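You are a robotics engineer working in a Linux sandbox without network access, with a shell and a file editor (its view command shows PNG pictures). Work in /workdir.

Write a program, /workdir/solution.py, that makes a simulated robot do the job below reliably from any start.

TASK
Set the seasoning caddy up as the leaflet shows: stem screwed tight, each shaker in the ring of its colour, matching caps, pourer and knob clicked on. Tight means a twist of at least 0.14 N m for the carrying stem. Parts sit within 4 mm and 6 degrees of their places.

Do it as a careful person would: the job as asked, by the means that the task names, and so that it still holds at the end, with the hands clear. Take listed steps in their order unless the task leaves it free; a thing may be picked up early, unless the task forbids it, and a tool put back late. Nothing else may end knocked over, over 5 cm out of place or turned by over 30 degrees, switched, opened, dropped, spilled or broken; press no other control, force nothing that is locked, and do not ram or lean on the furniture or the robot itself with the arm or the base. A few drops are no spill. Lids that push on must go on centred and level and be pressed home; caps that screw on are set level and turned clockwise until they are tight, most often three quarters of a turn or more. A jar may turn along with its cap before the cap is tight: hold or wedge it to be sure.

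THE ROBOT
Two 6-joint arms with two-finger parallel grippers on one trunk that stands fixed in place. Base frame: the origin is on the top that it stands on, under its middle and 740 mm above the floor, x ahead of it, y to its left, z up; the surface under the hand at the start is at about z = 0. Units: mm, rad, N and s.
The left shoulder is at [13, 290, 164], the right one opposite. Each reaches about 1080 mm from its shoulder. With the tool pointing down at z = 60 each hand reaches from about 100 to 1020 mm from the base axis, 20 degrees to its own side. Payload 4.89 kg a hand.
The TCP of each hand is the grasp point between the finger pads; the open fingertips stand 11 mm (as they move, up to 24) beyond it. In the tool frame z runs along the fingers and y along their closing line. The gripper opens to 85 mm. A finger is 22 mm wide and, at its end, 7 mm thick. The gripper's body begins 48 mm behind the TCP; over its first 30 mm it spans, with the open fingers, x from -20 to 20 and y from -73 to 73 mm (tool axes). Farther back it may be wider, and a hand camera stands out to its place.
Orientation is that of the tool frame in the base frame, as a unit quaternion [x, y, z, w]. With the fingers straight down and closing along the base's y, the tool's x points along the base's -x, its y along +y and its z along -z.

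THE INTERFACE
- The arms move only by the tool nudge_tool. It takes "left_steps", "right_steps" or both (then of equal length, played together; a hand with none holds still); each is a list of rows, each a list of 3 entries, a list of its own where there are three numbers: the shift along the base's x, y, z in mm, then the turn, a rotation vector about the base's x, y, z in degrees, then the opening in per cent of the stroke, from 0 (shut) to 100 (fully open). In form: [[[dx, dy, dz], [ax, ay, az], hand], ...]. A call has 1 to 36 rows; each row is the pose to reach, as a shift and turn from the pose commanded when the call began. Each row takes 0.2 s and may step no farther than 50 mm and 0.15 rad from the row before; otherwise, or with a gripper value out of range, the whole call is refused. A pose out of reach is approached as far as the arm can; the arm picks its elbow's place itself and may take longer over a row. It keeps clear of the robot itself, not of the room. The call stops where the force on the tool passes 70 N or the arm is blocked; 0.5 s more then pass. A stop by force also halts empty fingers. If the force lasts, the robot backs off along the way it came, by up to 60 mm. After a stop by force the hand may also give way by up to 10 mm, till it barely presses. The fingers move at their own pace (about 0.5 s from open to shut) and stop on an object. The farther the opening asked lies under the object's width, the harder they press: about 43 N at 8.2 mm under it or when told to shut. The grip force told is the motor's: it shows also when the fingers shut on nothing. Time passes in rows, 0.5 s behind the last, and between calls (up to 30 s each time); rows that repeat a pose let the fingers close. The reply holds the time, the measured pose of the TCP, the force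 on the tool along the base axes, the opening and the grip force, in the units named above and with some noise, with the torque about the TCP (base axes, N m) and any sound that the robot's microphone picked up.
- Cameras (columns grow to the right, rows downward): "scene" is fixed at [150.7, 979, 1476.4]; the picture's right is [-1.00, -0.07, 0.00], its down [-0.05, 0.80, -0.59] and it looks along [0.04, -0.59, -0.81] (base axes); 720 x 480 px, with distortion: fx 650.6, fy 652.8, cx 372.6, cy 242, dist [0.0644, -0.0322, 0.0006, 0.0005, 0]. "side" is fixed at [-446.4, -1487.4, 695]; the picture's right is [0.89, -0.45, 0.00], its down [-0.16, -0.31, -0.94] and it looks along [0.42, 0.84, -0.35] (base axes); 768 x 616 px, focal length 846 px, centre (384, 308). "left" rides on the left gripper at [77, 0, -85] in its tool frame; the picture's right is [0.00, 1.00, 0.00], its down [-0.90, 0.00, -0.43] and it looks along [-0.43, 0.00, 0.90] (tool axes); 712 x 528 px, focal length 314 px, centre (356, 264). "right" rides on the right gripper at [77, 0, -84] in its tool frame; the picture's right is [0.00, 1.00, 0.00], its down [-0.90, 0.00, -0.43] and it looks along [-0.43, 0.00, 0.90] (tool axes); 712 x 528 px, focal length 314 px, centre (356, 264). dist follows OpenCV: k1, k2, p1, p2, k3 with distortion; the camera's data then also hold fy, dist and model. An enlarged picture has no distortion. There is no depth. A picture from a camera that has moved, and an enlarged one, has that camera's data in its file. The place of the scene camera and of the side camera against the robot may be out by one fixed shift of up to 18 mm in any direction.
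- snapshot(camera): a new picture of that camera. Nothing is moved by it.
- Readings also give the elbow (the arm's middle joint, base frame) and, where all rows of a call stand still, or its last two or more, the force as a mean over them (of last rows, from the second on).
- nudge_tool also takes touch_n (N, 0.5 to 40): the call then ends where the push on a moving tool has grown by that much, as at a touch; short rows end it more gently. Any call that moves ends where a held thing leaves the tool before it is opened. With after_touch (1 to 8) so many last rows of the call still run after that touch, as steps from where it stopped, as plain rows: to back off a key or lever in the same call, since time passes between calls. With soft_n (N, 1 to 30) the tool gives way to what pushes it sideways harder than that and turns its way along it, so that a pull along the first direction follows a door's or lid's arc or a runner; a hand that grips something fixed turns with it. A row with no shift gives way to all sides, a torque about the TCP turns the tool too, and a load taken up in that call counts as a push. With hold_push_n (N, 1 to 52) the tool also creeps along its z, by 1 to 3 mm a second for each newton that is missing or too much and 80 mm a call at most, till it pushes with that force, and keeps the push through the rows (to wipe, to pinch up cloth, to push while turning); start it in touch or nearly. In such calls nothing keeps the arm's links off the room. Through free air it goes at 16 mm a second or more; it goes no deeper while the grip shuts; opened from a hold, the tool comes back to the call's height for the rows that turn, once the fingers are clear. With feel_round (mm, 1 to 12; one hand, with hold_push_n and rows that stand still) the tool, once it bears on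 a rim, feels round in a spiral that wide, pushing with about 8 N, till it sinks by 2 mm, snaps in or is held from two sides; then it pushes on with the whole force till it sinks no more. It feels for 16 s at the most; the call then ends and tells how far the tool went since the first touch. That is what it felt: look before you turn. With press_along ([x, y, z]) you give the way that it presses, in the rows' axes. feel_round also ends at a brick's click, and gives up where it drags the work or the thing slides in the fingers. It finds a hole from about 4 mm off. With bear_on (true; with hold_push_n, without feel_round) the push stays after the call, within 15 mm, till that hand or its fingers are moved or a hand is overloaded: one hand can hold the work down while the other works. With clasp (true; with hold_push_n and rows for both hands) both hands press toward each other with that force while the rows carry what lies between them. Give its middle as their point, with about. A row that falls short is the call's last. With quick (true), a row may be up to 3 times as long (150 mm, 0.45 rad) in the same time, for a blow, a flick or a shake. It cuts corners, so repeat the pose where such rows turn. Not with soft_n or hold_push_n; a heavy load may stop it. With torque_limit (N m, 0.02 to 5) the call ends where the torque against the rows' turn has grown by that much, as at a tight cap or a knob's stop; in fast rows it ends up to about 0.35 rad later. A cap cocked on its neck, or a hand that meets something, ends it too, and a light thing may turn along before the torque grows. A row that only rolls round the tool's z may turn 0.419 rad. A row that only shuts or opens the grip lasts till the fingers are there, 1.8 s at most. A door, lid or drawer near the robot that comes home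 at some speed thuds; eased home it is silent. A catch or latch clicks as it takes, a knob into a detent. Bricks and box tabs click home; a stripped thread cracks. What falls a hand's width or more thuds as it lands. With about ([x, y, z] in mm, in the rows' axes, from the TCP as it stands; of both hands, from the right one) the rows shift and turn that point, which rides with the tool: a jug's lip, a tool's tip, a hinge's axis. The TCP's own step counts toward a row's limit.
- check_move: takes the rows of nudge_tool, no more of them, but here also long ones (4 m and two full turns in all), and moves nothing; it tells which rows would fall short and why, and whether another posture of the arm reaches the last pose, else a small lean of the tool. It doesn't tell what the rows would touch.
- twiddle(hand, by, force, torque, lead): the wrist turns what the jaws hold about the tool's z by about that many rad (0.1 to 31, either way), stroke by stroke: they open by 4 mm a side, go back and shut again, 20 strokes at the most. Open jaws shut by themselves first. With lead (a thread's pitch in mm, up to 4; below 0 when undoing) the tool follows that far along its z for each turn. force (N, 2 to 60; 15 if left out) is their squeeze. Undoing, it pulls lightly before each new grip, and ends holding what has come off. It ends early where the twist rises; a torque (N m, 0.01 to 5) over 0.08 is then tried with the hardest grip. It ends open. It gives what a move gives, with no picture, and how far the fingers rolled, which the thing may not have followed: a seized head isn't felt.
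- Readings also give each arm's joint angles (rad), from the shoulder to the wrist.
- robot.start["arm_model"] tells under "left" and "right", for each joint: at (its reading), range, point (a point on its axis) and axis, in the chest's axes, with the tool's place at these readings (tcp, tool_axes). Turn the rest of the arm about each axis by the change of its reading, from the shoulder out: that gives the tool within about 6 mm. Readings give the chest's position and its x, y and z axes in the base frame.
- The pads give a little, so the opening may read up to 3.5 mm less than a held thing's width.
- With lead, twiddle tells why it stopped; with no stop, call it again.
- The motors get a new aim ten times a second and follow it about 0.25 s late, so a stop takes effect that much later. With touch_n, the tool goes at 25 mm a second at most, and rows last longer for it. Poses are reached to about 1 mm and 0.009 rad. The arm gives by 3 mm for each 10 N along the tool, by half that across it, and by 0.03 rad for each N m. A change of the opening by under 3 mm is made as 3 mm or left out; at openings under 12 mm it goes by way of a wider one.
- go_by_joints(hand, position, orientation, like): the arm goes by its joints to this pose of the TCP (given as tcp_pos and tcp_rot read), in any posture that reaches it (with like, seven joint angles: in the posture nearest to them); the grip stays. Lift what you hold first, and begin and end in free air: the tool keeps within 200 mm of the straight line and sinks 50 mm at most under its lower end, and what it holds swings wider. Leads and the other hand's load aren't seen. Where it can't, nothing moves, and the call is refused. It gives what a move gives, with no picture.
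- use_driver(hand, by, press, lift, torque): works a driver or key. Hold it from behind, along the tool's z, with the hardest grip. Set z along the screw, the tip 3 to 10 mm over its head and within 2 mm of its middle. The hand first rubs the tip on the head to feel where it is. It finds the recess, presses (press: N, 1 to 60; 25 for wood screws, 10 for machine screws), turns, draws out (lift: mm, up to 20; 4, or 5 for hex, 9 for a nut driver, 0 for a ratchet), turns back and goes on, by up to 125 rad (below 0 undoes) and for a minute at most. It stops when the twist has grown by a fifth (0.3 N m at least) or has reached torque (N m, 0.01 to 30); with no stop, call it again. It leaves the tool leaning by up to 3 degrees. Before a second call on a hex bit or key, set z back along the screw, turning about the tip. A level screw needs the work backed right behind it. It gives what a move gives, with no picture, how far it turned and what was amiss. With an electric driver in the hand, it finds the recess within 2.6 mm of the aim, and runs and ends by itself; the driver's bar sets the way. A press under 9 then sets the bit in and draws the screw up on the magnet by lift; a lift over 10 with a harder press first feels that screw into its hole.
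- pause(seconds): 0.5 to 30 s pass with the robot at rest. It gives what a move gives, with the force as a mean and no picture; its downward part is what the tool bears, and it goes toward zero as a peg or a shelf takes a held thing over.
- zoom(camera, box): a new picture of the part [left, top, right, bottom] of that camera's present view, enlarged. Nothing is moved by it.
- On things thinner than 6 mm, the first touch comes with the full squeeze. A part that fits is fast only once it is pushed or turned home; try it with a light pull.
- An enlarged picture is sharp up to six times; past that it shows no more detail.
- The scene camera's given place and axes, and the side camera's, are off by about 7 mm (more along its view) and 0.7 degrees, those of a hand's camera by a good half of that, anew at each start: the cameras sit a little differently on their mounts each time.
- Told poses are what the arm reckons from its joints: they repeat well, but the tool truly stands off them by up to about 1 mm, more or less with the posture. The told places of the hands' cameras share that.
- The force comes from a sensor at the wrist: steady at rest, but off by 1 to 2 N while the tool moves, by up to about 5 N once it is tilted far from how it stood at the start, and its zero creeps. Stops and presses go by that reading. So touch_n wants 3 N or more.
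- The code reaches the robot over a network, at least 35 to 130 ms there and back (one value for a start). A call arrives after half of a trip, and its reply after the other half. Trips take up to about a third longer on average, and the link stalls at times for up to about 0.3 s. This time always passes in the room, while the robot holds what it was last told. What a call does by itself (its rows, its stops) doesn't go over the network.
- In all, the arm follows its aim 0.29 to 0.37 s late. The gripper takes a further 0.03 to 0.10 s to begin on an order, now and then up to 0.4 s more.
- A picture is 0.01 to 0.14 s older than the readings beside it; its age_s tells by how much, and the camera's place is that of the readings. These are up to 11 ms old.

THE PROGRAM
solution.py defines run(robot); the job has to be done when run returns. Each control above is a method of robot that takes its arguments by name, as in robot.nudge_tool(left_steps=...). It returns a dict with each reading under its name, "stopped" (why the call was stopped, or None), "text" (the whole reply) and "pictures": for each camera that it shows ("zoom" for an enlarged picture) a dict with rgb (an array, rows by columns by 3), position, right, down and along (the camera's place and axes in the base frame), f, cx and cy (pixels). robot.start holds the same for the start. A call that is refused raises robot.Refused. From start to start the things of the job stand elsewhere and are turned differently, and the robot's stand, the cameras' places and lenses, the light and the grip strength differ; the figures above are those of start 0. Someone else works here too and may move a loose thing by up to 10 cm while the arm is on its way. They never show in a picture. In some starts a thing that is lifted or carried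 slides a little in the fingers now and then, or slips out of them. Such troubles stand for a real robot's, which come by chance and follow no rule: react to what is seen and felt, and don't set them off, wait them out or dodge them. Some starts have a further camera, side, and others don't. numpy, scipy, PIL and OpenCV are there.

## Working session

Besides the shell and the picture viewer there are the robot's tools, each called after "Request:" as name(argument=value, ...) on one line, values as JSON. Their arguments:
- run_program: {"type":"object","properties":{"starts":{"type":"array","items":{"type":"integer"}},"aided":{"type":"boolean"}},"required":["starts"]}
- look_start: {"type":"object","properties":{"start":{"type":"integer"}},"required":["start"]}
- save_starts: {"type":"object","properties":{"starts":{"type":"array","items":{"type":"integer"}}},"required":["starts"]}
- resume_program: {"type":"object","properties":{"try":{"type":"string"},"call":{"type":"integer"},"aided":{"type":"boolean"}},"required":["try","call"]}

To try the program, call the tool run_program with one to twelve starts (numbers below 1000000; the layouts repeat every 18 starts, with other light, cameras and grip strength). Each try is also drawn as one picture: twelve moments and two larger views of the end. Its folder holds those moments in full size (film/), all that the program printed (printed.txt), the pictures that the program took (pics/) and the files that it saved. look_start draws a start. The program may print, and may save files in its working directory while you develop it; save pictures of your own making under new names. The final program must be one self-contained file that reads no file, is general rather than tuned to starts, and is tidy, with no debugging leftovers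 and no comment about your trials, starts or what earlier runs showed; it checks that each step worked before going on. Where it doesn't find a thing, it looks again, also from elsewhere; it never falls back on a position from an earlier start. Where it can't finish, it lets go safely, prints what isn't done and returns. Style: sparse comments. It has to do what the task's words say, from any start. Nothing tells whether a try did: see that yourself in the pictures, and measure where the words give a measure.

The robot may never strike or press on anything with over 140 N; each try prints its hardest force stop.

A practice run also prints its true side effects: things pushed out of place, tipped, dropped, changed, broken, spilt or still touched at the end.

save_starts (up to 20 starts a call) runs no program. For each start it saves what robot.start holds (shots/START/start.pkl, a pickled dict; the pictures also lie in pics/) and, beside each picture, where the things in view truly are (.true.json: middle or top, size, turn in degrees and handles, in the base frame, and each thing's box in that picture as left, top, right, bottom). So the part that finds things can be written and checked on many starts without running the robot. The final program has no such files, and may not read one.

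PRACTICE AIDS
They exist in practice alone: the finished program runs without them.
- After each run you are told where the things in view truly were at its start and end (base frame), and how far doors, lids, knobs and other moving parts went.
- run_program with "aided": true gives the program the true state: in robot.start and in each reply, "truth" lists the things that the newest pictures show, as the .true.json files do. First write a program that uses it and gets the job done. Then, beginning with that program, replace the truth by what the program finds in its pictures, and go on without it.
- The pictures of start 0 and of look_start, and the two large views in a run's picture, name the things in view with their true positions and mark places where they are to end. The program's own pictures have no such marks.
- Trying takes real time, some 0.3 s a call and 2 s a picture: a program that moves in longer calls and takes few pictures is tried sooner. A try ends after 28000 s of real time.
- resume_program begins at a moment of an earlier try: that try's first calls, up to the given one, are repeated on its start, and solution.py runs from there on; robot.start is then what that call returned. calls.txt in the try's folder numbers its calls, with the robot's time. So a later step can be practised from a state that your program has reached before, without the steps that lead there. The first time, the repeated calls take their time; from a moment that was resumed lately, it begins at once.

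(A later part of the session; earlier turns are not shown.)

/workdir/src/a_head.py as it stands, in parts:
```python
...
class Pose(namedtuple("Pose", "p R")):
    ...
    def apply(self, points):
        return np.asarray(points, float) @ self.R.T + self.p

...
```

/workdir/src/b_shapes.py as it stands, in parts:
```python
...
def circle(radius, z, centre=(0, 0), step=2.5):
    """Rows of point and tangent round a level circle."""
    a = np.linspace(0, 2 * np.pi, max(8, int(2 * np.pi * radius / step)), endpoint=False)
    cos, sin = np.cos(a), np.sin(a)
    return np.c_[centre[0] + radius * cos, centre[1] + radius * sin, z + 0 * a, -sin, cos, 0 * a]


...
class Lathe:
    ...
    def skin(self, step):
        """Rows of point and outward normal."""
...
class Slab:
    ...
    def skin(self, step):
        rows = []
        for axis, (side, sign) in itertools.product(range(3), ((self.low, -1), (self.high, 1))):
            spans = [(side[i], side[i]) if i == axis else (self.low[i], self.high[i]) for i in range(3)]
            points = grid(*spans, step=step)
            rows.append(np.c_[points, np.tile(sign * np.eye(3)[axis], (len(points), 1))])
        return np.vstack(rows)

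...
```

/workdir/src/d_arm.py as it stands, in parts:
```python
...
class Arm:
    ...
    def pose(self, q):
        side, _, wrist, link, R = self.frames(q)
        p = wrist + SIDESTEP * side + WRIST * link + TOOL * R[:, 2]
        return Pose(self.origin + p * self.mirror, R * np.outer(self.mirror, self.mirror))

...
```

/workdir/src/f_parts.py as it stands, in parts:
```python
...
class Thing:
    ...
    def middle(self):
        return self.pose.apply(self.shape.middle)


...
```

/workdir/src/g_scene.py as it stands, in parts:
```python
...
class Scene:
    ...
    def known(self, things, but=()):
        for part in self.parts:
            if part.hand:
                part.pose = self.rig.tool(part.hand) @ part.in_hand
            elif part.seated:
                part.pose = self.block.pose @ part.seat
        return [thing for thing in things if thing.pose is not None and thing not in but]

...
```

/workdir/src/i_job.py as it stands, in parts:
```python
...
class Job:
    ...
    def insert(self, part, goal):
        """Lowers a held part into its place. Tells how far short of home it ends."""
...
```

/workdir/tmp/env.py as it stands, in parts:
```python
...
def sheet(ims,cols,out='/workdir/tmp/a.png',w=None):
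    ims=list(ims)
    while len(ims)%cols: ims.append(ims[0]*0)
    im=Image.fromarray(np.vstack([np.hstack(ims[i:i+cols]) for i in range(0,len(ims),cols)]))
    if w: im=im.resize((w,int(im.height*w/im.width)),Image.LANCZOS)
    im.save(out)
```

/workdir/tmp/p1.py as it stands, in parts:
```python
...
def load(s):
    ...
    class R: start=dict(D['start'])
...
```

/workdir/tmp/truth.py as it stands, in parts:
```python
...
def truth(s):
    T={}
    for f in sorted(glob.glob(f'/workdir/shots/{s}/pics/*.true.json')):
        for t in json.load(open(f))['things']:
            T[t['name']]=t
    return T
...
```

```bash
cd /workdir && cat src/i_job.py tmp/devwrap.py tmp/lg.sh
```

```text
# ---------------------------------------------------------------- the job

SQUEEZE, TWIST, PITCH, TRIES = 9.0, 0.24, 1.0, 10


def apart(a, b):
    """How far two tool poses are from each other, a degree counting as a millimetre."""
    return np.linalg.norm(a.p - b.p) + np.linalg.norm(turn_vector(a.R @ b.R.T)) / DEG


class Job:
    def __init__(self, robot):
        self.rig = Rig(robot)
        self.scene = Scene(self.rig)
        self.planner = Planner(self.scene)
        self.troubles = Trouble, robot.Refused

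    def seat(self, part):
        return self.scene.block.pose @ part.seat

    def carry(self, part, hand, in_hand):
        part.hand, part.in_hand = hand, in_hand
        self.rig.load[hand] = moved(in_hand, part.shape.balls)
        self.scene.map_room()

    def let_go(self, hand):
        self.rig.load[hand] = NO_BALLS
        self.rig.grip(hand, self.rig.width(hand) + RELEASE)
        self.rig.move(hand, back(self.rig.tool(hand), 65), pace=12)

    def close_in(self, hand, goal, width):
        """Moves the open fingers round a part and shuts them on it."""
        rig = self.rig
        opening = rig.asked[hand]
        rig.line(hand, goal, pace=5, touch_n=6)
        if np.linalg.norm(rig.tool(hand).p - goal.p) > 3.5:
            raise Trouble("the fingers met something")
        rig.grip(hand, width - SQUEEZE)
        if not -4.5 < rig.width(hand) - width < 3:
            rig.grip(hand, opening)
            raise Trouble("the fingers did not get the part")

    def pick(self, part):
        rig, scene, planner = self.rig, self.scene, self.planner
        for _ in range(4):
            if part.shape.round:
                part.pose = levelled(part.pose)
            scene.map_room(part)
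            grasp = planner.grasp(part)
            scene.map_room()
            if grasp is None:
                raise Trouble(f"there is no room to take the {part.name}")
            hand, hold, opening = grasp
            planned = part.pose @ hold.pose
            if abs(rig.width(hand) - opening) > 2:
                rig.grip(hand, opening)
            rig.travel(hand, planner.standoff(hand, planned), then=[planned, back(planned, 45)])
            views = [rig.look(hand, part.middle, 250)]
            scene.refresh(views, part)
            if part.lost:
                part.doubts.append(part.middle)
                raise Trouble(f"the {part.name} is not where it was")
            scene.map_room(part)
            goal = part.pose @ hold.pose
            if apart(goal, planned) < 15 and planner.crowding(hand, goal, hold.width, opening) < np.inf:
                break
        else:
            raise Trouble(f"the {part.name} does not stay in one place")
        rig.move(hand, back(goal, 45), pace=25)
        scene.check(part, [rig.look(hand, part.middle, part.shape.size + 60), *views], True)
        if part.lost or apart(part.pose @ hold.pose, goal) > 15:
            raise Trouble(f"the {part.name} has moved")
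        goal = part.pose @ hold.pose
        rig.settle(hand, back(goal, 45))
        self.close_in(hand, goal, hold.width)
        part.origin = part.pose
        self.carry(part, hand, hold.pose.inv())
        rig.move(hand, rig.tool(hand).shifted(50 * Z), pace=12)

    def refit(self, part, views):
        """Finds how a part sits in the fingers."""
        tool = self.rig.tool(part.hand)
        match, pose = self.scene.match(part, views), tool @ part.in_hand
        for span, lean in ((9, 24), (18, 60)):
            turns = np.outer(range(-lean, lean + 1, 6), Y * DEG)
            quality, fit = match.track(pose, (span, 0, span), turns, PINCHED, tool.R)
            if quality > LIKELY:
                self.carry(part, part.hand, tool.inv() @ fit)
                break

    def hand_over(self, part):
        rig, giver, taker = self.rig, part.hand, OTHER[part.hand]
        self.refit(part, [rig.look(giver, part.middle, part.shape.size + 60)])
        pose, hold = self.planner.meeting(part)
        rig.grip(taker, hold.width + 20)
        rig.travel(giver, pose)
        views = [rig.look(giver, (pose @ part.in_hand).apply(part.shape.middle), part.shape.size + 60)]
        before = part.in_hand
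        self.refit(part, views)
        if apart(before, part.in_hand) > 6:
            raise Trouble(f"the {part.name} slid in the fingers")
        goal = part.pose @ hold.pose
        rig.travel(taker, back(goal, 80), alone=True)
        rig.move(taker, back(goal, 45), pace=25)
        view = rig.look(taker, part.middle, part.shape.size + 60)
        quality, seen = self.scene.match(part, [view]).track(part.pose, (3, 3, 3), [0 * Z], SEATED * [1, 1, 3, 5, 5, 1])
        if quality > LIKELY and apart(seen, part.pose) < 8:
            goal = seen @ hold.pose
        rig.settle(taker, back(goal, 45))
        self.close_in(taker, goal, hold.width)
        self.carry(part, taker, hold.pose.inv())
        self.let_go(giver)

    def aim(self, part, view):
        """The tool pose that seats a held part, by a view of both the part and what it goes onto."""
        scene, base = self.scene, part.base
        self.refit(part, [view])
        seat = scene.match(scene.block, [view]).refine(scene.block.pose, (2, 1.5, 1, 0.7), SEATED) @ part.seat
        if base is not scene.block:
            match, expected = scene.match(base, [view]), seat @ part.seat.inv() @ base.seat
            seen = match.refine(expected, (2, 1.5, 1, 0.7), SEATED * [0.3, 0.3, 0.1, 1, 1, 1])
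            seat = seat.shifted(np.clip(seen.p - expected.p, -1, 1) * [1, 1, 0])
        R = swing(part.pose.axis, Z) @ part.pose.R if part.shape.round else seat.R
        return Pose(seat.p, R) @ part.in_hand.inv()

    def push(self, hand, force, **options):
        self.rig.send(hand, [self.rig.tool(hand)] * 8, hold_push_n=force, press_along=[0, 0, -1], **options)

    def insert(self, part, goal):
        """Lowers a held part into its place. Tells how far short of home it ends."""
        rig, hand, snaps = self.rig, part.hand, self.rig.snaps

        def short():
            return rig.tool(hand).p[2] - goal.p[2]

        rig.line(hand, goal.shifted(-1.5 * Z), pace=2, touch_n=4)
        if short() > part.entry - 5:
            self.push(hand, 10, feel_round=5)
        if short() > part.entry - 5:
            raise Trouble(f"the {part.name} did not go in")
        if part.fastening == "click" and rig.snaps == snaps:
            self.push(hand, 20)
        elif short() > (6 if part.fastening == "screw" else 2) and rig.snaps == snaps:
            self.push(hand, 8)
        return short()

    def screw(self, part, hand):
        """Turns the stem until the twist is reached."""
        for _ in range(7):
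            stopped = self.rig.call("twiddle", hand=hand, by=12, force=20, torque=TWIST, lead=PITCH)["stopped"]
            if stopped:
                return "torque asked" in stopped
        return False

    def place(self, part):
        rig, scene, hand = self.rig, self.scene, part.hand
        for _ in range(3):
            _, planned = self.planner.placing(hand, part, part.in_hand, rig.width(hand), self.seat(part))
            if planned is None:
                return False
            rig.travel(hand, planned.shifted((part.entry + HOVER) * Z), then=[planned])
            view = rig.look(hand, self.seat(part).apply(part.entry * Z), 250)
            self.refit(part, [view])
            scene.refresh([view], scene.block)
            if scene.block.lost:
                raise Trouble("the block is not where it was")
            goal = self.aim(part, view)
            if not part.upright(part.in_hand):
                return False
            width = rig.width(hand)
            if apart(goal, planned) < 12 and self.planner.crowding(hand, goal.shifted(3 * Z), width, width + 6) < np.inf:
                break
        else:
            return False
        rig.move(hand, goal.shifted((part.entry + 7) * Z), pace=15)
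        goal = self.aim(part, rig.look(hand, self.seat(part).apply((part.entry + part.shape.top / 3) * Z), 140))
        rig.settle(hand, goal.shifted((part.entry + 5) * Z))
        snaps = rig.snaps
        short = self.insert(part, goal)
        part.hand, part.seated, rig.load[hand] = None, True, NO_BALLS
        if part.fastening == "screw":
            firm = self.screw(part, hand) and rig.tool(hand).p[2] - goal.p[2] < 3
            rig.asked[hand] = rig.width(hand)
        else:
            firm = rig.snaps > snaps if part.fastening else short < 3
        self.let_go(hand)
        part.done = self.inspect(part, [rig.look(hand, self.seat(part).apply(part.shape.middle), 160)]) and firm
        return True

    def inspect(self, part, views):
        """Whether a part is seen in its place. One that is not there counts as lost."""
        self.scene.map_room()
        match, seat = self.scene.match(part, views), self.seat(part)
        quality, pose = match.track(seat, (3, 3, 3), [0 * Z], FREE / 3)
        if quality < 0.25:
            part.seated, part.lost = False, True
        off = np.linalg.norm(pose.apply(part.shape.middle) - seat.apply(part.shape.middle))
        return part.seated and off < 3.5 and angle(pose.axis, Z) < 5 * DEG

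    def press(self, part):
        """Presses a part that sits loosely in its place home with the fingertips."""
        rig, scene, snaps = self.rig, self.scene, self.rig.snaps
        scene.map_room(part)
        hand, goal = self.planner.pressing(part, PRESSING)
        scene.map_room()
        rig.grip(hand, PRESSING)
        rig.travel(hand, back(goal, 50), then=[goal])
        rig.settle(hand, back(goal, 35))
        rig.line(hand, back(goal, -2), pace=3, touch_n=4)
        for force in (32, 50) if part.fastening else (10,):
            if rig.snaps == snaps and rig.tool(hand).p[2] - goal.p[2] < part.entry:
                self.push(hand, force)
        home = abs(rig.tool(hand).p[2] - goal.p[2]) < 3
        rig.move(hand, back(goal, 70), pace=12)
        part.done = self.inspect(part, [rig.look(hand, part.middle, 160)]) and home
        if not part.done:
            part.seated = False
            raise Trouble(f"the {part.name} did not go home")

    def set_down(self, part):
        """Stands a held part on the table where it came from."""
        rig, hand, seat = self.rig, part.hand, part.origin
        if part.upright(part.in_hand):
            place = seat.apply(part.shape.middle)[:2]
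            seat = at((*place, self.scene.ground(place[None])[0]), np.arctan2(seat.R[1, 0], seat.R[0, 0]))
        _, goal = self.planner.placing(hand, part, part.in_hand, rig.width(hand), seat)
        goal = goal or seat @ part.in_hand.inv()
        rig.travel(hand, goal.shifted(60 * Z), then=[goal])
        rig.line(hand, goal.shifted(-3 * Z), pace=4, touch_n=4)
        part.pose, part.hand = rig.tool(hand) @ part.in_hand, None
        self.let_go(hand)
        self.scene.map_room()

    def advance(self, part):
        """Does the next thing that a part needs."""
        scene = self.scene
        if scene.block.lost:
            scene.seek(scene.block)
        elif part.hand:
            if not (part.upright(part.in_hand) and self.place(part)):
                part.tries += part.upright(part.in_hand)
                self.hand_over(part)
        elif part.seated:
            self.press(part)
        elif part.lost:
            scene.seek(part)
        else:
            self.pick(part)

    def recover(self, part):
        """Draws the hands back after a mishap."""
        rig = self.rig
        if part.hand and not len(rig.load[part.hand]):
            part.pose, part.hand, part.lost = rig.tool(part.hand) @ part.in_hand, None, True
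            rig.call("pause", seconds=4)
        self.scene.map_room()
        for hand in sorted(HANDS, key=lambda hand: hand == part.hand):
            tool, held, other = rig.tool(hand), rig.hand_balls(hand), rig.body(OTHER[hand])
            away = tool.shifted(45 * Z) if hand == part.hand else back(tool, 45)
            now, then = (rig.clearance(hand, rig.arms[hand].joints(pose), held, other) for pose in (tool, away))
            if now < min(then, 20):
                rig.line(hand, away, pace=12)

    def install(self, part):
        failed = False
        while not part.done and part.tries < TRIES:
            try:
                if failed:
                    failed = False
                    self.recover(part)
                self.advance(part)
            except self.troubles:
                failed, part.tries = True, part.tries + 1

    def survey(self):
        rig = self.rig
        for hand in HANDS:
            rig.line(hand, Pose(rig.tool(hand).p * [1, 1, 0] + 400 * Z, rig.tool(hand).R))
        for attempt in range(4):
            with suppress(*self.troubles):
                self.scene.explore(rig.rng.uniform(-40, 40, 3) * (attempt > 0))
                return True
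        return False

    def run(self):
        if self.survey():
            for part in self.scene.parts:
                if part.base is self.scene.block or part.base.done:
                    self.install(part)


def run(robot):
    job = Job(robot)
    job.run()
    left = [part.name for part in job.scene.parts if not part.done]
    print("Not done: " + ", ".join(left) if left else "The caddy is set up.")


# ======== development instrumentation ========
import pickle,time,traceback,os,json
np.set_printoptions(precision=1,suppress=True,linewidth=200)
LOG=open('log.txt','w',buffering=1)
DEV=dict(calls=0,t=0,n=0,job=None,depth=0)
def say(*a): print(f"[{DEV['t']:6.1f} #{DEV['calls']} cpu{time.process_time():.0f}]"+' '*DEV['depth'],*a,file=LOG)
def ps(P): return 'None' if P is None else f"{P.p} ax{np.round(P.axis*100).astype(int)}"
class Proxy:
    def __init__(s,r): s.r=r; s.start=r.start; s.Refused=r.Refused
    def __getattr__(s,n):
        def f(**k):
            try: r=getattr(s.r,n)(**k)
            except s.Refused as e: say('REFUSED',n,str(e)[:200]); raise
            DEV['calls']+=1; DEV['t']=r.get('time',DEV['t'])
            if n!='zoom':
                h=k.get('hand') or ('left' if 'left_steps' in k else 'right')
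                o={a:b for a,b in k.items() if 'steps' not in a and a not in('press_along','hand')}
                x={a:b for a,b in r.items() if not a.startswith(('time','left','right','chest','text','stopped','pictures','truth'))}
                if o or r.get('stopped') or x: say(f"  . {h[0]} {o} pos{r[h+'_tcp_pos']} F{r[h+'_force']} w{r[h+'_width']}",str(r['stopped'] or '').replace('stopped in ','')[:95],*x.values())
            return r
        return f
def wrap(cls,name,show=None,enter=False):
    f=getattr(cls,name)
    def g(self,*a,**k):
        nm=' '.join(x.name if isinstance(x,Thing) else x for x in a if isinstance(x,(Thing,str)))
        if enter: say(name,nm); DEV['depth']+=1
        try: r=f(self,*a,**k)
        except Trouble as e:
            if not hasattr(e,'told'): e.told=1; say('TROUBLE in',name,nm,':',e)
            raise
        finally: DEV['depth']-=enter
        if show:
            m=show(self,r,*a,**k)
            if m: say(name,nm,m)
        return r
    setattr(cls,name,g)
for n in ('pick','hand_over','place','press','set_down','recover','advance','roll_clear','review','finish','tighten'):
    if hasattr(Job,n): wrap(Job,n,enter=n!='advance')
for n in ('explore','seek'): wrap(Scene,n,enter=True)
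wrap(Scene,'tune',lambda s,r,h,v: f"err {s.rig.lenses[h].error.p} {turn_vector(s.rig.lenses[h].error.R)/DEG} block {ps(s.block.pose)}")
wrap(Scene,'search',lambda s,r,t,*a,**k: f"q{r:.2f} "+('LOST' if t.lost else f"{t.middle} ax{np.round(t.pose.axis*100).astype(int)}"))
wrap(Planner,'grasp',lambda s,r,p: 'none' if r is None else f"{r[0]} w{r[1].width} op{r[2]} tilt{tilt(p.pose@r[1].pose):.0f} lean{angle(r[1].pose.axis,-Z)/DEG:.0f}")
wrap(Job,'insert',lambda s,r,p,g: f"short {r:.1f} side {(s.rig.tool(p.hand).p-g.p)[:2]}")
wrap(Job,'aim',lambda s,r,p,v: f"goal {r.p} seat {(r@p.in_hand).p-s.seat(p).p} in_hand {ps(p.in_hand)}")
wrap(Rig,'travel')
os.makedirs('fits',exist_ok=True)
def overlay(view,shape,pose,screens,floor,tag):
    im=view.image.copy()
    for _,P,_ in Match(shape,[view],screens,floor).outlines(pose):
        for u in view.pixels(P): cv2.circle(im,(int(u[0]*4),int(u[1]*4)),5,(255,0,255),-1,cv2.LINE_AA,2)
    cv2.putText(im,tag,(3,20),0,.7,(0,0,0),4); cv2.putText(im,tag,(3,20),0,.7,(255,255,0),2)
    DEV['n']+=1; cv2.imwrite(f"fits/{DEV['calls']:04d}_{DEV['n']:03d}_{tag.split(' q')[0].replace(' ','_')}.jpg",im[...,::-1],[1,80])
_track=Match.track
def track(self,pose,*a,**k):
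    q,fit=_track(self,pose,*a,**k); sc=DEV['job'].scene
    th=[t for t in (sc.block,*sc.parts) if t.shape is self.shape][0]
    d=fit.apply(self.shape.middle)-pose.apply(self.shape.middle); da=angle(fit.axis,pose.axis)/DEG
    if th is DEV.get('part') or q<.4 or np.linalg.norm(d)>2.5:
        say(f"  ~ {th.name} q{q:.2f} d{d} {da:.1f}deg"); overlay(self.views[0],self.shape,fit,self.screens,self.floor,f"{th.name} q{q:.2f}")
    return q,fit
Match.track=track
_zoom=Rig.zoom
def zoom(self,*a,**k):
    v=_zoom(self,*a,**k)
    pickle.dump(dict(told=tuple(v.told),f=v.f,centre=v.centre,depth=v.depth,blind=v.blind.astype('f4'),hand=a[0],tool=tuple(self.tool(a[0])),error=tuple(v.lens.error),gain=v.lens.gain,state=state(DEV['job'])),open(f"fits/{DEV['calls']:04d}.pkl",'wb'))
    return v
Rig.zoom=zoom
KEYS=('pose','lost','seated','hand','doubts','in_hand','origin','done','tries')
def plain(v): return ('P',*v) if isinstance(v,Pose) else v
def posed(v): return Pose(*v[1:]) if isinstance(v,tuple) and v and isinstance(v[0],str) else v
def things(job): sc=job.scene; return [sc.leaflet,sc.block,*sc.boards,*sc.parts]
def state(job):
    r=job.rig
    return dict(things=[{k:plain(getattr(t,k)) for k in KEYS if hasattr(t,k)} for t in things(job)],asked=dict(r.asked),load=dict(r.load),floor=r.floor,
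                lenses={h:(tuple(l.error),l.gain) for h,l in r.lenses.items()},reading={k:v for k,v in r.reading.items() if k not in('pictures','text','arm_model')},calls=DEV['calls'])
def restore(job,S):
    r=job.rig
    for t,d in zip(things(job),S['things']):
        for k,v in d.items(): setattr(t,k,posed(v))
    r.asked,r.load,r.floor=S['asked'],S['load'],S['floor']
    for h,(e,g) in S['lenses'].items(): r.lenses[h].error=Pose(*e); r.lenses[h].gain=g
    job.scene.map_room()
_advance=Job.advance
def advance(self,part):
    DEV['part']=part
    if os.path.exists('/workdir/tmp/STOP'): raise KeyboardInterrupt
    pickle.dump(state(self),open(f"fits/state_{DEV['calls']}.pkl",'wb'))
    return _advance(self,part)
Job.advance=advance
def run(robot):
    robot=Proxy(robot)
    try:
        if not robot.start.get('pictures',{}).get('left') or RESUME:
            src,n=RESUME; now=robot.start
            robot.start=pickle.load(open(f'/workdir/runs/{src}/fits/start.pkl','rb'))
            pickle.dump(robot.start,open('fits/start.pkl','wb'))
            DEV['job']=job=Job(robot); job.rig.reading=now; DEV['calls']=n
            restore(job,pickle.load(open(f'/workdir/runs/{src}/fits/state_{n}.pkl','rb')))
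            job.survey=lambda: True
        else:
            S=dict(robot.start); S['pictures']={h:{k:(v*0 if k=='rgb' else v) for k,v in S['pictures'][h].items()} for h in HANDS}
            pickle.dump(S,open('fits/start.pkl','wb'))
            DEV['job']=job=Job(robot)
        HOOK(job)
        job.run()
        say('END not done:',[p.name for p in job.scene.parts if not p.done],'tries',{p.name:p.tries for p in job.scene.parts if p.tries})
    except KeyboardInterrupt: say('STOPPED')
    except Exception: say('CRASH',traceback.format_exc())
RESUME=None
def HOOK(job): pass
#!/bin/bash
# lg.sh run from to : log lines between sim times
awk -v a=$2 -v b=$3 '{t=substr($0,2,6)+0; if(t>=a&&t<=b) print}' /workdir/runs/$1/log.txt | sed -E 's/ cpu[0-9]+//; s/ +/ /g; s/the force on the tool changed.*/TOUCH/; s/; the commanded.*//; s/\((left|right) hand\)//' | uniq | cut -c1-${4:-170}
```

```bash
cd /workdir && grep -o "commanded.*" runs/012_start6/log.txt | cut -c1-120 | sort | uniq -c | sort -rn | head -8; echo; tmp/lg.sh 012_start13 0 420 190 | grep -v "search\|~ [a-z ]* q0.[5-9]" | head -90
```

```text
     34 commanded pose is now the measured one
     20 commanded pose  2, the hardest at 70 N
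     19 commanded pose  1, the hardest at 70 N
     16 commanded pose is now the measured one 1, the hardest at 70 N
     10 commanded pose n 2, the hardest at 70 N
      9 commanded pose 
      7 commanded pose is now the measured one 2, the hardest at 70 N
      4 commanded pose n 1, the hardest at 70 N

[ 3.1 #2] explore 
[ 58.1 #35] tune right err [-0.3 4. 1.2] [ 0.1 -0.2 0.2] block [311.6 -10.9 -0. ] ax[ 0 0 100]
[ 74.1 #43] tune left err [-2.4 -0.4 2. ] [-0. -0.2 0.2] block [311.9 -12. -0. ] ax[ 0 0 100]
[ 74.1 #43] pick stem
[ 74.1 #43] grasp stem right w24.6 op48.6 tilt0 lean0
[ 97.6 #52] . r {'touch_n': 6} pos[380.5, -268.3, 122.5] F[0.1, 0.1, 0.1] w49.3 
[ 100.8 #54] place stem
[ 106.0 #57] aim stem goal [330.1 -24.6 146.9] seat [-0. -0. 0.2] in_hand [ -1.1 1.4 114.6] ax[ 0 0 -100]
[ 108.1 #59] aim stem goal [329.6 -24.1 147.2] seat [-0.3 0.3 0.5] in_hand [ -1.2 1. 114.8] ax[ 0 0 -100]
[ 113.9 #63] . r {'touch_n': 4} pos[330.3, -24.4, 151.0] F[0.2, 0.0, 0.9] w24.8 row 9 : TOUCH
[ 113.9 #63] insert stem short 3.8 side [ 0.7 -0.3]
[ 164.0 #64] . r {'by': 12, 'force': 20, 'torque': 0.24, 'lead': 1.0} pos[332.0, -24.3, 148.8] F[0.1, -0.3, -0.3] w37.5 12.008 6
[ 214.0 #65] . r {'by': 12, 'force': 20, 'torque': 0.24, 'lead': 1.0} pos[331.9, -24.8, 146.2] F[0.0, 0.1, -0.3] w37.5 12.008 6
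[ 228.2 #66] . r {'by': 12, 'force': 20, 'torque': 0.24, 'lead': 1.0} pos[331.8, -24.6, 146.2] F[0.5, 0.2, -0.4] w37.5 the twist at the wrist rose to the torque asked for 0.681 2
[ 231.5 #69] pick knob
[ 231.5 #69] grasp knob right w38 op62 tilt0 lean0
[ 242.8 #78] . r {'touch_n': 6} pos[458.5, -115.0, 36.2] F[0.1, 0.1, -0.2] w62.9 
[ 246.6 #80] place knob
[ 249.3 #82] ~ knob q0.49 d[-0.4 1.3 -0.2] 0.5deg
[ 249.3 #82] ~ knob q0.48 d[-0. 0.1 -0.1] 0.1deg
[ 249.3 #82] aim knob goal [331.9 -24.2 180.9] seat [0. 0. 0.1] in_hand [-1.1 1.1 36.7] ax[ 1 0 -100]
[ 251.5 #84] aim knob goal [332.1 -24.3 180.5] seat [0. 0.1 0.2] in_hand [-1.1 1.4 36.3] ax[ 1 0 -100]
[ 257.8 #88] . r {'touch_n': 4} pos[332.5, -24.0, 181.7] F[0.0, 0.7, 0.7] w37.2 row 11 : TOUCH
[ 260.0 #89] . r {'hold_push_n': 20} pos[332.6, -23.7, 181.3] F[-3.9, -2.7, 19.8] w37.2 
[ 260.0 #89] insert knob short 0.8 side [0.5 0.6]
[ 264.2 #91] TROUBLE in place knob : the right arm did not arrive: None
[ 264.2 #91] recover knob
[ 264.2 #91] press knob
[ 275.4 #97] . r {'touch_n': 4} pos[331.1, -23.3, 203.8] F[0.1, 0.4, 0.9] w13.6 row 14 : TOUCH
[ 277.7 #98] . r {'hold_push_n': 32} pos[331.3, -23.1, 202.4] F[-5.6, -4.2, 32.4] w14.3 snap
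[ 279.7 #99] TROUBLE in press knob : the right arm did not arrive: None
[ 279.7 #99] recover knob
[ 279.7 #99] press knob
[ 290.0 #105] . r {'touch_n': 4} pos[332.0, -22.6, 202.7] F[0.1, 0.3, 0.4] w13.6 row 14 : TOUCH
[ 292.3 #106] . r {'hold_push_n': 32} pos[332.5, -22.4, 202.4] F[-5.0, -4.9, 31.6] w14.3 
[ 294.6 #107] . r {'hold_push_n': 50} pos[332.5, -22.4, 202.2] F[-5.8, -6.1, 50.8] w14.9 
[ 296.6 #108] TROUBLE in press knob : the right arm did not arrive: None
[ 296.6 #108] recover knob
[ 296.6 #108] press knob
[ 308.3 #114] . r {'touch_n': 4} pos[331.6, -22.4, 202.6] F[0.0, 0.2, 0.4] w13.6 row 14 : TOUCH
[ 310.6 #115] . r {'hold_push_n': 32} pos[331.9, -21.9, 202.3] F[-5.1, -3.3, 31.8] w13.9 
[ 312.8 #116] . r {'hold_push_n': 50} pos[331.8, -21.6, 202.0] F[-8.0, -5.6, 51.3] w14.3 
[ 314.9 #117] TROUBLE in press knob : the right arm did not arrive: None
[ 314.9 #117] recover knob
[ 314.9 #117] press knob
[ 324.0 #123] . r {'touch_n': 4} pos[332.0, -23.4, 202.6] F[-0.8, 0.3, 0.4] w13.6 row 14 : TOUCH
[ 326.3 #124] . r {'hold_push_n': 32} pos[332.1, -22.9, 202.4] F[-6.1, -3.8, 31.7] w13.9 
[ 328.5 #125] . r {'hold_push_n': 50} pos[332.0, -22.6, 202.3] F[-10.7, -3.9, 51.0] w14.3 
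[ 330.6 #126] TROUBLE in press knob : the right arm did not arrive: None
[ 330.6 #126] recover knob
[ 330.6 #126] press knob
[ 341.4 #132] . r {'touch_n': 4} pos[331.1, -22.7, 202.7] F[0.2, -0.3, 0.5] w13.6 row 14 : TOUCH
[ 343.6 #133] . r {'hold_push_n': 32} pos[331.5, -22.7, 202.4] F[-4.8, -5.3, 31.8] w14.3 
[ 345.9 #134] . r {'hold_push_n': 50} pos[331.6, -22.8, 202.4] F[-5.6, -6.2, 48.4] w14.3 
[ 348.0 #135] TROUBLE in press knob : the right arm did not arrive: None
[ 348.0 #135] recover knob
[ 348.0 #135] press knob
[ 360.3 #141] . r {'touch_n': 4} pos[330.9, -23.0, 202.5] F[-0.3, 0.0, 0.8] w13.6 row 14 : TOUCH
[ 362.6 #142] . r {'hold_push_n': 32} pos[331.4, -22.4, 202.4] F[-4.5, -4.7, 31.9] w14.3 
[ 364.8 #143] . r {'hold_push_n': 50} pos[331.7, -22.3, 202.3] F[-5.5, -6.1, 50.8] w14.9 
[ 366.9 #144] TROUBLE in press knob : the right arm did not arrive: None
[ 366.9 #144] recover knob
[ 366.9 #144] press knob
[ 376.0 #150] . r {'touch_n': 4} pos[330.8, -23.4, 202.7] F[0.1, 0.0, 0.8] w13.6 row 14 : TOUCH
[ 378.3 #151] . r {'hold_push_n': 32} pos[331.1, -23.1, 202.5] F[-2.9, -3.3, 31.7] w13.9 
[ 380.5 #152] . r {'hold_push_n': 50} pos[331.4, -22.3, 202.2] F[-5.2, -5.9, 51.2] w14.9 
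[ 382.6 #153] TROUBLE in press knob : the right arm did not arrive: None
[ 382.6 #153] recover knob
[ 382.6 #153] press knob
[ 392.6 #159] . r {'touch_n': 4} pos[331.6, -22.7, 202.4] F[0.0, 0.6, 0.3] w13.6 row 14 : TOUCH
[ 394.8 #160] . r {'hold_push_n': 32} pos[331.9, -22.2, 202.1] F[-5.5, -3.1, 31.8] w14.3 
[ 397.1 #161] . r {'hold_push_n': 50} pos[332.0, -22.0, 202.3] F[-5.9, -4.8, 50.9] w14.9 
[ 399.3 #162] TROUBLE in press knob : the right arm did not arrive: None
[ 399.3 #162] recover knob
[ 399.3 #162] press knob
[ 409.6 #168] . r {'touch_n': 4} pos[331.4, -23.0, 202.8] F[-0.1, 0.2, 0.7] w13.6 row 14 : TOUCH
[ 411.9 #169] . r {'hold_push_n': 32} pos[331.7, -23.0, 202.5] F[-5.5, -4.9, 31.9] w13.9 
[ 414.1 #170] . r {'hold_push_n': 50} pos[331.9, -23.0, 202.4] F[-8.9, -7.4, 49.5] w14.3 
[ 416.2 #171] TROUBLE in press knob : the right arm did not arrive: None
[ 416.2 #171] pick red shaker
[ 416.2 #171] grasp red shaker left w44 op68 tilt1 lean0
```

```bash
cd /workdir && ls runs/012_start13/ && head -5 runs/012_start13/calls.txt | cut -c1-300 && grep -n "hold_push" runs/012_start13/calls.txt | head -5 | cut -c1-400
```

```text
calls.txt
film
film.png
fits
log.txt
pics
printed.txt
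solution.py
1 1.7 s nudge_tool
2 3.1 s nudge_tool
3 5.0 s nudge_tool
4 5.1 s zoom
5 5.2 s zoom
```

```bash
cd /workdir && ls shots | tr '\n' ' '; ls shots/5 shots/5/pics; cat tmp/p1.py; cat tmp/truth.py; cat tmp/env.py; cat tmp/mont.py
```

```text
0 1 10 11 12 13 14 15 16 17 2 3 4 5 6 7 8 9 shots/5:
pics
start.pkl

shots/5/pics:
000_left.json
000_left.png
000_left.true.json
000_right.json
000_right.png
000_right.true.json
000_scene.json
000_scene.png
000_scene.true.json
000_side.json
000_side.png
000_side.true.json
exec(open('/workdir/tmp/env.py').read())
def load(s):
    D=pickle.load(open(glob.glob(f'/workdir/runs/0[01][06]_start{s}/shots.pkl')[0],'rb'))
    class R: start=dict(D['start'])
    rig=Rig(R); sc=Scene(rig); F=pickle.load(open(f'/workdir/tmp/found_{s}.pkl','rb'))
    for i,th in enumerate([sc.leaflet,sc.block,*sc.boards,*sc.parts]):
        if th.name+str(i) in F:
            th.pose=Pose(*F[th.name+str(i)]); th.lost=False
            if i>3:
                if 'cap' in th.name and th.pose.axis[2]<-.5: th.pose=th.pose@Pose(16*Z,DOWN)
                P=th.pose.apply(th.shape.skin[:,:3]); low=(P[:,2]-sc.ground(P[:,:2])).min()
                if abs(low)<4: th.pose=th.pose.shifted(-low*Z)
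    return rig,sc,Planner(sc)
if __name__=='__main__':
  for s in map(int,sys.argv[1:]):
    rig,sc,pl=load(s); o=f'{s}({s%18}): '; t00=time.time()
    for p in sc.parts:
        if p.lost: p.seated=True; p.lost=False; continue
        if p.shape.round: p.pose=levelled(p.pose)
        sc.map_room(p); t0=time.time()
        g=pl.grasp(p)
        if g is None: o+=f'!!{p.name} NONE {p.middle.round()} '
        else:
            h,hold,op=g; tool=p.pose@hold.pose; c=pl.crowding(h,tool,hold.width,op); ih=hold.pose.inv(); x=''
            if not p.upright(ih):
                p.hand=h; p.in_hand=ih; rig.reading[h+'_width']=hold.width; rig.load[h]=moved(ih,p.shape.balls)
                try:
                    pose,h2=pl.meeting(p); x=f' HO z{pose.p[2]:.0f} t{tilt(pose):.0f}/{tilt(pose@ih@h2.pose):.0f} lean{angle(h2.pose.axis,-Z)/DEG:.0f} A{hold.width}'
                    rig.load[h]=NO_BALLS; p.hand=None; hp=OTHER[h]; ih=h2.pose.inv(); hold=h2
                except Trouble as e: x=' !!'+str(e); rig.load[h]=NO_BALLS; p.hand=None; hp=h
            else: hp=h
            pc,pt=pl.placing(hp,p,ih,hold.width,sc.block.pose@p.seat)
            if x or c>1 or pc>2.5 or tilt(tool)>10 or op-g[1].width<20 or time.time()-t0>3: o+=f'[{p.name} {h[0]} tilt{tilt(tool):.0f} op+{op-g[1].width:.0f} c{c:.1f}{x} pc{pc:.1f} {time.time()-t0:.0f}s] '
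        p.seated=True
    print(o,'%.0fs'%(time.time()-t00),flush=True)
import json,glob
def truth(s):
    T={}
    for f in sorted(glob.glob(f'/workdir/shots/{s}/pics/*.true.json')):
        for t in json.load(open(f))['things']:
            T[t['name']]=t
    return T
if __name__=='__main__':
  TT=[truth(s) for s in range(18)]
  names=sorted({n for T in TT for n in T})
  for n in names:
    print('==',n)
    out=[]
    for s,T in enumerate(TT):
        if n in T:
            t=T[n]
            if 'yaw' in t: out.append(f"{s}:{','.join(str(int(x)) for x in t['centre'])} y{int(t['yaw'])}"+(f" t{t['tilt']}" if t['tilt'] else ''))
            else: out.append(f"{s}:{t}")
    print(' | '.join(out))
import pickle,sys,glob,time,os
os.environ.setdefault('OMP_NUM_THREADS','1'); os.environ.setdefault('OPENBLAS_NUM_THREADS','1')
sys.path.insert(0,'/workdir/tmp')
for _f in sorted(glob.glob('/workdir/src/*.py')): exec(compile(open(_f).read(),_f,'exec'))
from truth import truth
from PIL import Image
np.set_printoptions(precision=2,suppress=True,linewidth=170)
def survey(s):
    D=pickle.load(open(glob.glob(f'/workdir/runs/0[01][06]_start{s}/shots.pkl')[0],'rb'))
    class R: start=D['start']
    rig=Rig(R)
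    views=[View(v['picture'],rig.lenses[v['hand']],v['blind'],520) for v in D['views']]
    for v,d in zip(views,D['views']): v.hand=d['hand']
    return rig,views
def draw(view,shape,pose,im=None,col=(255,0,255),k=1):
    im=view.image.copy() if im is None else im
    rows=shape.outline(pose.inv().apply(view.pose.p)); P=pose.apply(rows[:,:3]); P=P[view.sees(P)]
    for u in view.pixels(P): cv2.circle(im,(int((u[0]+.5)*k*4-2),int((u[1]+.5)*k*4-2)),3,col,-1,cv2.LINE_AA,2)
    return im
def crop(view,shape,pose,n=260):
    c=pose.apply(shape.middle); u=view.pixels(c); d=np.linalg.norm(c-view.pose.p); half=shape.size*.8*view.f/d; k=n/2/half
    M=np.array([[k,0,n/2-k*u[0]],[0,k,n/2-k*u[1]]]); im=cv2.warpAffine(view.image,M,(n,n),flags=cv2.INTER_CUBIC)
    rows=shape.outline(pose.inv().apply(view.pose.p)); P=pose.apply(rows[:,:3]); P=P[view.sees(P)]
    for q in (view.pixels(P)-u)*k+n/2: cv2.circle(im,(int(q[0]*4),int(q[1]*4)),3,(255,0,255),-1,cv2.LINE_AA,2)
    return im
def label(im,t):
    cv2.putText(im,t,(3,13),0,.45,(0,0,0),3); cv2.putText(im,t,(3,13),0,.45,(255,255,0),1); return im
def sheet(ims,cols,out='/workdir/tmp/a.png',w=None):
    ims=list(ims)
    while len(ims)%cols: ims.append(ims[0]*0)
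    im=Image.fromarray(np.vstack([np.hstack(ims[i:i+cols]) for i in range(0,len(ims),cols)]))
    if w: im=im.resize((w,int(im.height*w/im.width)),Image.LANCZOS)
    im.save(out)
import sys
from PIL import Image, ImageDraw
def mont(files,out,cols=3,w=480):
    ims=[Image.open(f).convert('RGB') for f in files]
    h=max(int(im.height*w/im.width) for im in ims)
    rows=(len(ims)+cols-1)//cols
    W=Image.new('RGB',(w*cols,h*rows))
    for i,(im,f) in enumerate(zip(ims,files)):
        im=im.resize((w,int(im.height*w/im.width)),Image.LANCZOS)
        ImageDraw.Draw(im).text((3,3),'/'.join(f.split('/')[-3:]).replace('/pics',''),fill=(255,0,255))
        W.paste(im,((i%cols)*w,(i//cols)*h))
    W.save(out)
if __name__=='__main__':
    mont(sys.argv[4:],sys.argv[1],int(sys.argv[2]),int(sys.argv[3]))
```

```bash
cd /workdir && python3 -c "
from PIL import Image
ims=[Image.open(f'shots/{s}/pics/000_scene.png').convert('RGB').resize((1080,720),Image.LANCZOS) for s in (5,14)]
W=Image.new('RGB',(1080,1440))
for i,im in enumerate(ims): W.paste(im,(0,720*i))
W.save('tmp/a.png')
"; python3 - <<'E'
import sys; sys.path.insert(0,'/workdir/tmp')
from truth import truth
for s in (5,14):
    for n,t in truth(s).items():
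        if 'centre' in t: print(s,n,[round(x) for x in t['centre']],t.get('tilt'),end=' | ')
    print()
E
```

```text
5 caddy block [266, -24, 22] 0 | 5 paprika shaker [47, 188, 37] 0 | 5 pepper shaker [85, 305, 22] 90 | 5 garlic shaker [261, 283, 45] 0 | 5 salt shaker [191, 203, 45] 0 | 5 oil cruet [423, 39, 55] 0 | 5 measuring scoop [373, 357, 24] 0 | 5 red cap [219, -405, 16] 0 | 5 black cap [130, -255, 8] 0 | 5 yellow cap [234, -277, 16] 0 | 5 blue cap [320, -306, 16] 0 | 5 oil pourer [443, -170, 10] 90 | 5 carrying stem [380, -242, 70] 0 | 5 wooden knob [414, -298, 25] 0 | 5 caddy leaflet [591, -64, 133] 0 | 5 cap board [316, -327, 13] 0 | 
14 caddy block [278, -14, 22] 0 | 14 paprika shaker [143, 192, 37] 0 | 14 pepper shaker [421, 393, 45] 0 | 14 garlic shaker [333, 282, 45] 0 | 14 salt shaker [323, 209, 45] 0 | 14 oil cruet [533, 111, 24] 91 | 14 measuring scoop [301, 395, 20] 5 | 14 red cap [229, -378, 15] 20 | 14 black cap [541, -302, 8] 0 | 14 yellow cap [270, -266, 16] 0 | 14 blue cap [358, -340, 16] 0 | 14 oil pourer [303, -418, 19] 90 | 14 carrying stem [423, -270, 70] 0 | 14 wooden knob [575, -377, 17] 0 | 14 caddy leaflet [636, -1, 133] 0 | 14 shaker board [338, 283, 4] 0 | 
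```

View /workdir/tmp/a.png

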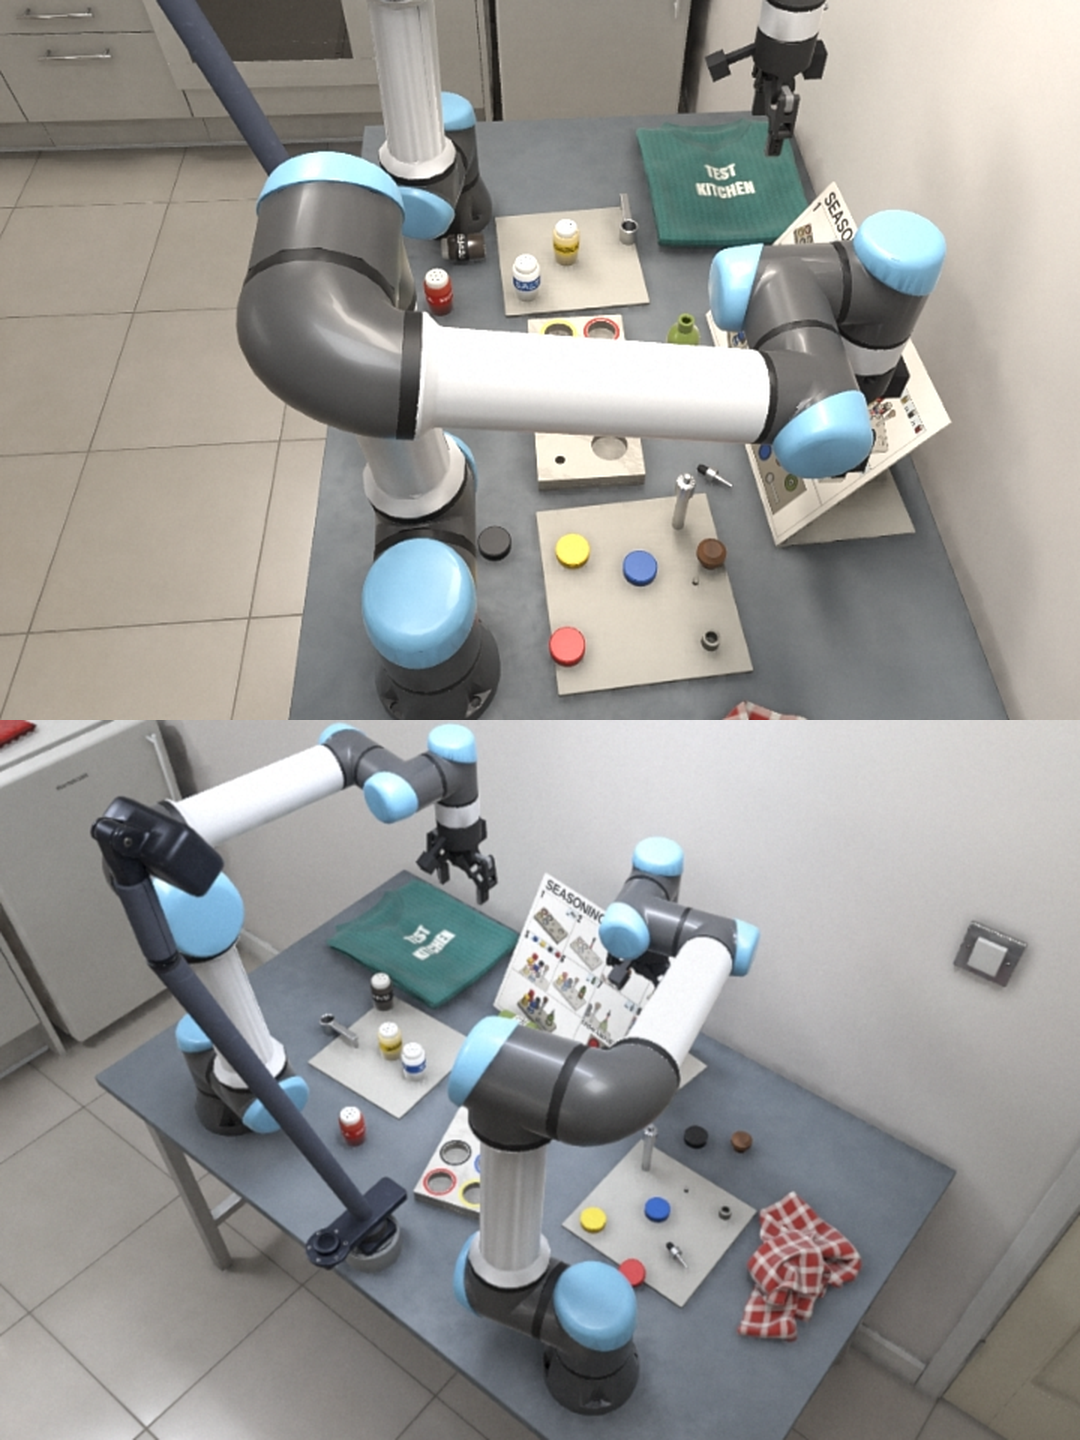

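```bash
cd /workdir && cat > tmp/p2.py <<'E'
exec(open('/workdir/tmp/p1.py').read().split("if __name__")[0])
ims=[]
for s,nm in ((23,'black shaker'),(32,'cruet')):
    rig,sc,pl=load(s); p=[q for q in sc.parts if q.name==nm][0]
    print(s,p.middle,p.pose.axis,[a.origin for a in rig.arms.values()], sc.leaflet.pose.p, sc.leaflet.pose.R[:,0])
    c=p.middle[:2]; k=2.0; im=np.full((600,600,3),255,np.uint8)
    px=lambda P:(int(300-(P[1]-c[1])*k),int(300-(P[0]-c[0])*k))
    for th in sc.known([sc.leaflet,sc.block,*sc.boards,*sc.parts]):
        for P in th.pose.apply(th.shape.skin[:,:3]):
            if P[2]<60: cv2.circle(im,px(P),1,(255,0,0) if th is p else (0,0,int(255-3*max(P[2],0))),-1)
    for a in rig.arms.values():
        for b in a.column: cv2.circle(im,px(b),int(b[3]*k),(0,160,0),1)
    ims.append(im)
sheet(ims,2)
E
python3 tmp/p2.py
```

```text
23 [ 83.76 304.69  22.25] [-1.   -0.03  0.01] [array([ 60. , 420. , 164.1]), array([  60. , -420. ,  164.1])] [497.2  -70.57   0.  ] [ 0.06 -1.    0.  ]
32 [536.97 109.7   21.  ] [ 0.   -1.   -0.01] [array([ 60.1, 419.9, 164. ]), array([  60.1, -420.1,  164. ])] [543.92   6.57   0.  ] [-0.12 -0.99 -0.  ]
```

View /workdir/tmp/a.png

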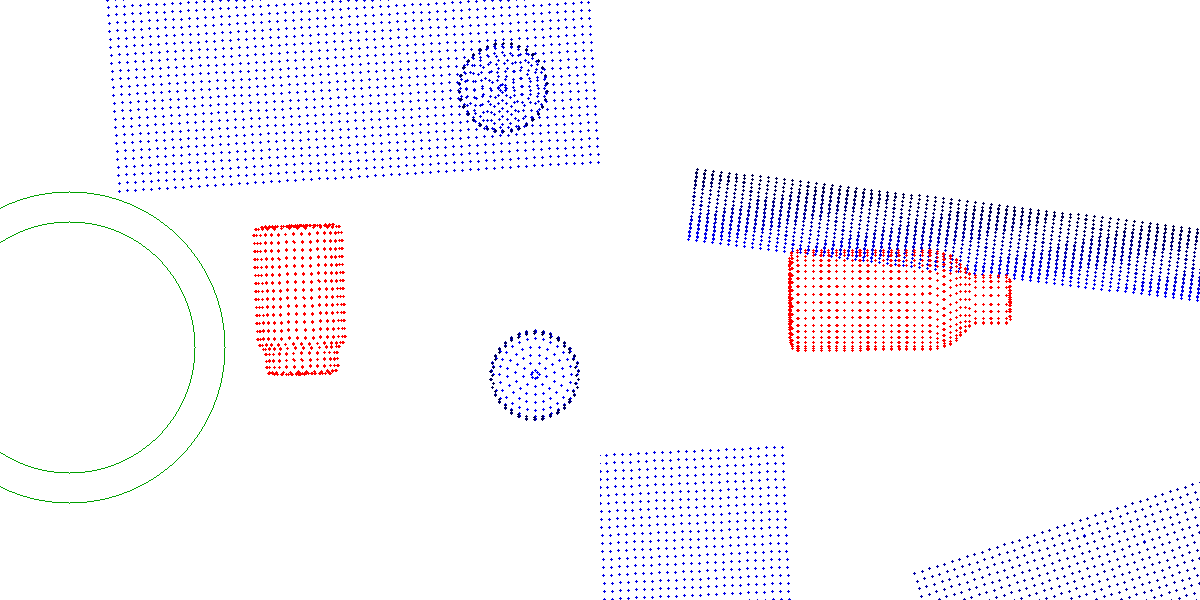

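```bash
cd /workdir && grep -n "fingers met" runs/012_start*/log.txt | cut -c1-120; grep -h -B7 "fingers met" runs/012_start1/log.txt | sed -E 's/ cpu[0-9]+//; s/ +/ /g' | cut -c1-170 | head -24
```

```text
runs/012_start1/log.txt:253:[ 781.6 #382 cpu64]  TROUBLE in pick black cap : the fingers met something
runs/012_start1/log.txt:262:[ 794.5 #393 cpu64]  TROUBLE in pick black cap : the fingers met something
[ 767.7 #373] pick black cap
[ 767.7 #373] grasp black cap right w44 op68 tilt15 lean15
[ 772.5 #376] ~ black cap q0.68 d[ 0. -0. 0.3] 0.5deg
[ 772.5 #376] ~ pourer q0.24 d[-0.6 0.2 -0. ] 1.1deg
[ 772.5 #376] search pourer q0.45 LOST
[ 775.7 #378] ~ black cap q0.81 d[ 0.2 0. -0.3] 1.5deg
[ 781.6 #382] . r {'touch_n': 6} pos[109.4, -252.4, 33.8] F[0.0, 0.7, -0.2] w68.0 
[ 781.6 #382] TROUBLE in pick black cap : the fingers met something
--
[ 783.3 #383] pick black cap
[ 783.3 #383] grasp black cap right w44 op68 tilt15 lean15
[ 784.8 #385] ~ black cap q0.55 d[-0.3 0. 0.2] 0.3deg
[ 784.8 #385] grasp black cap right w44 op68 tilt15 lean15
[ 786.6 #387] ~ black cap q0.74 d[ 0.3 -0.2 0.2] 0.3deg
[ 788.5 #389] ~ black cap q0.76 d[ 0.1 0.2 -0.5] 1.1deg
[ 794.5 #393] . r {'touch_n': 6} pos[111.0, -252.5, 34.5] F[0.1, 0.7, 0.0] w68.0 
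[ 794.5 #393] TROUBLE in pick black cap : the fingers met something
```

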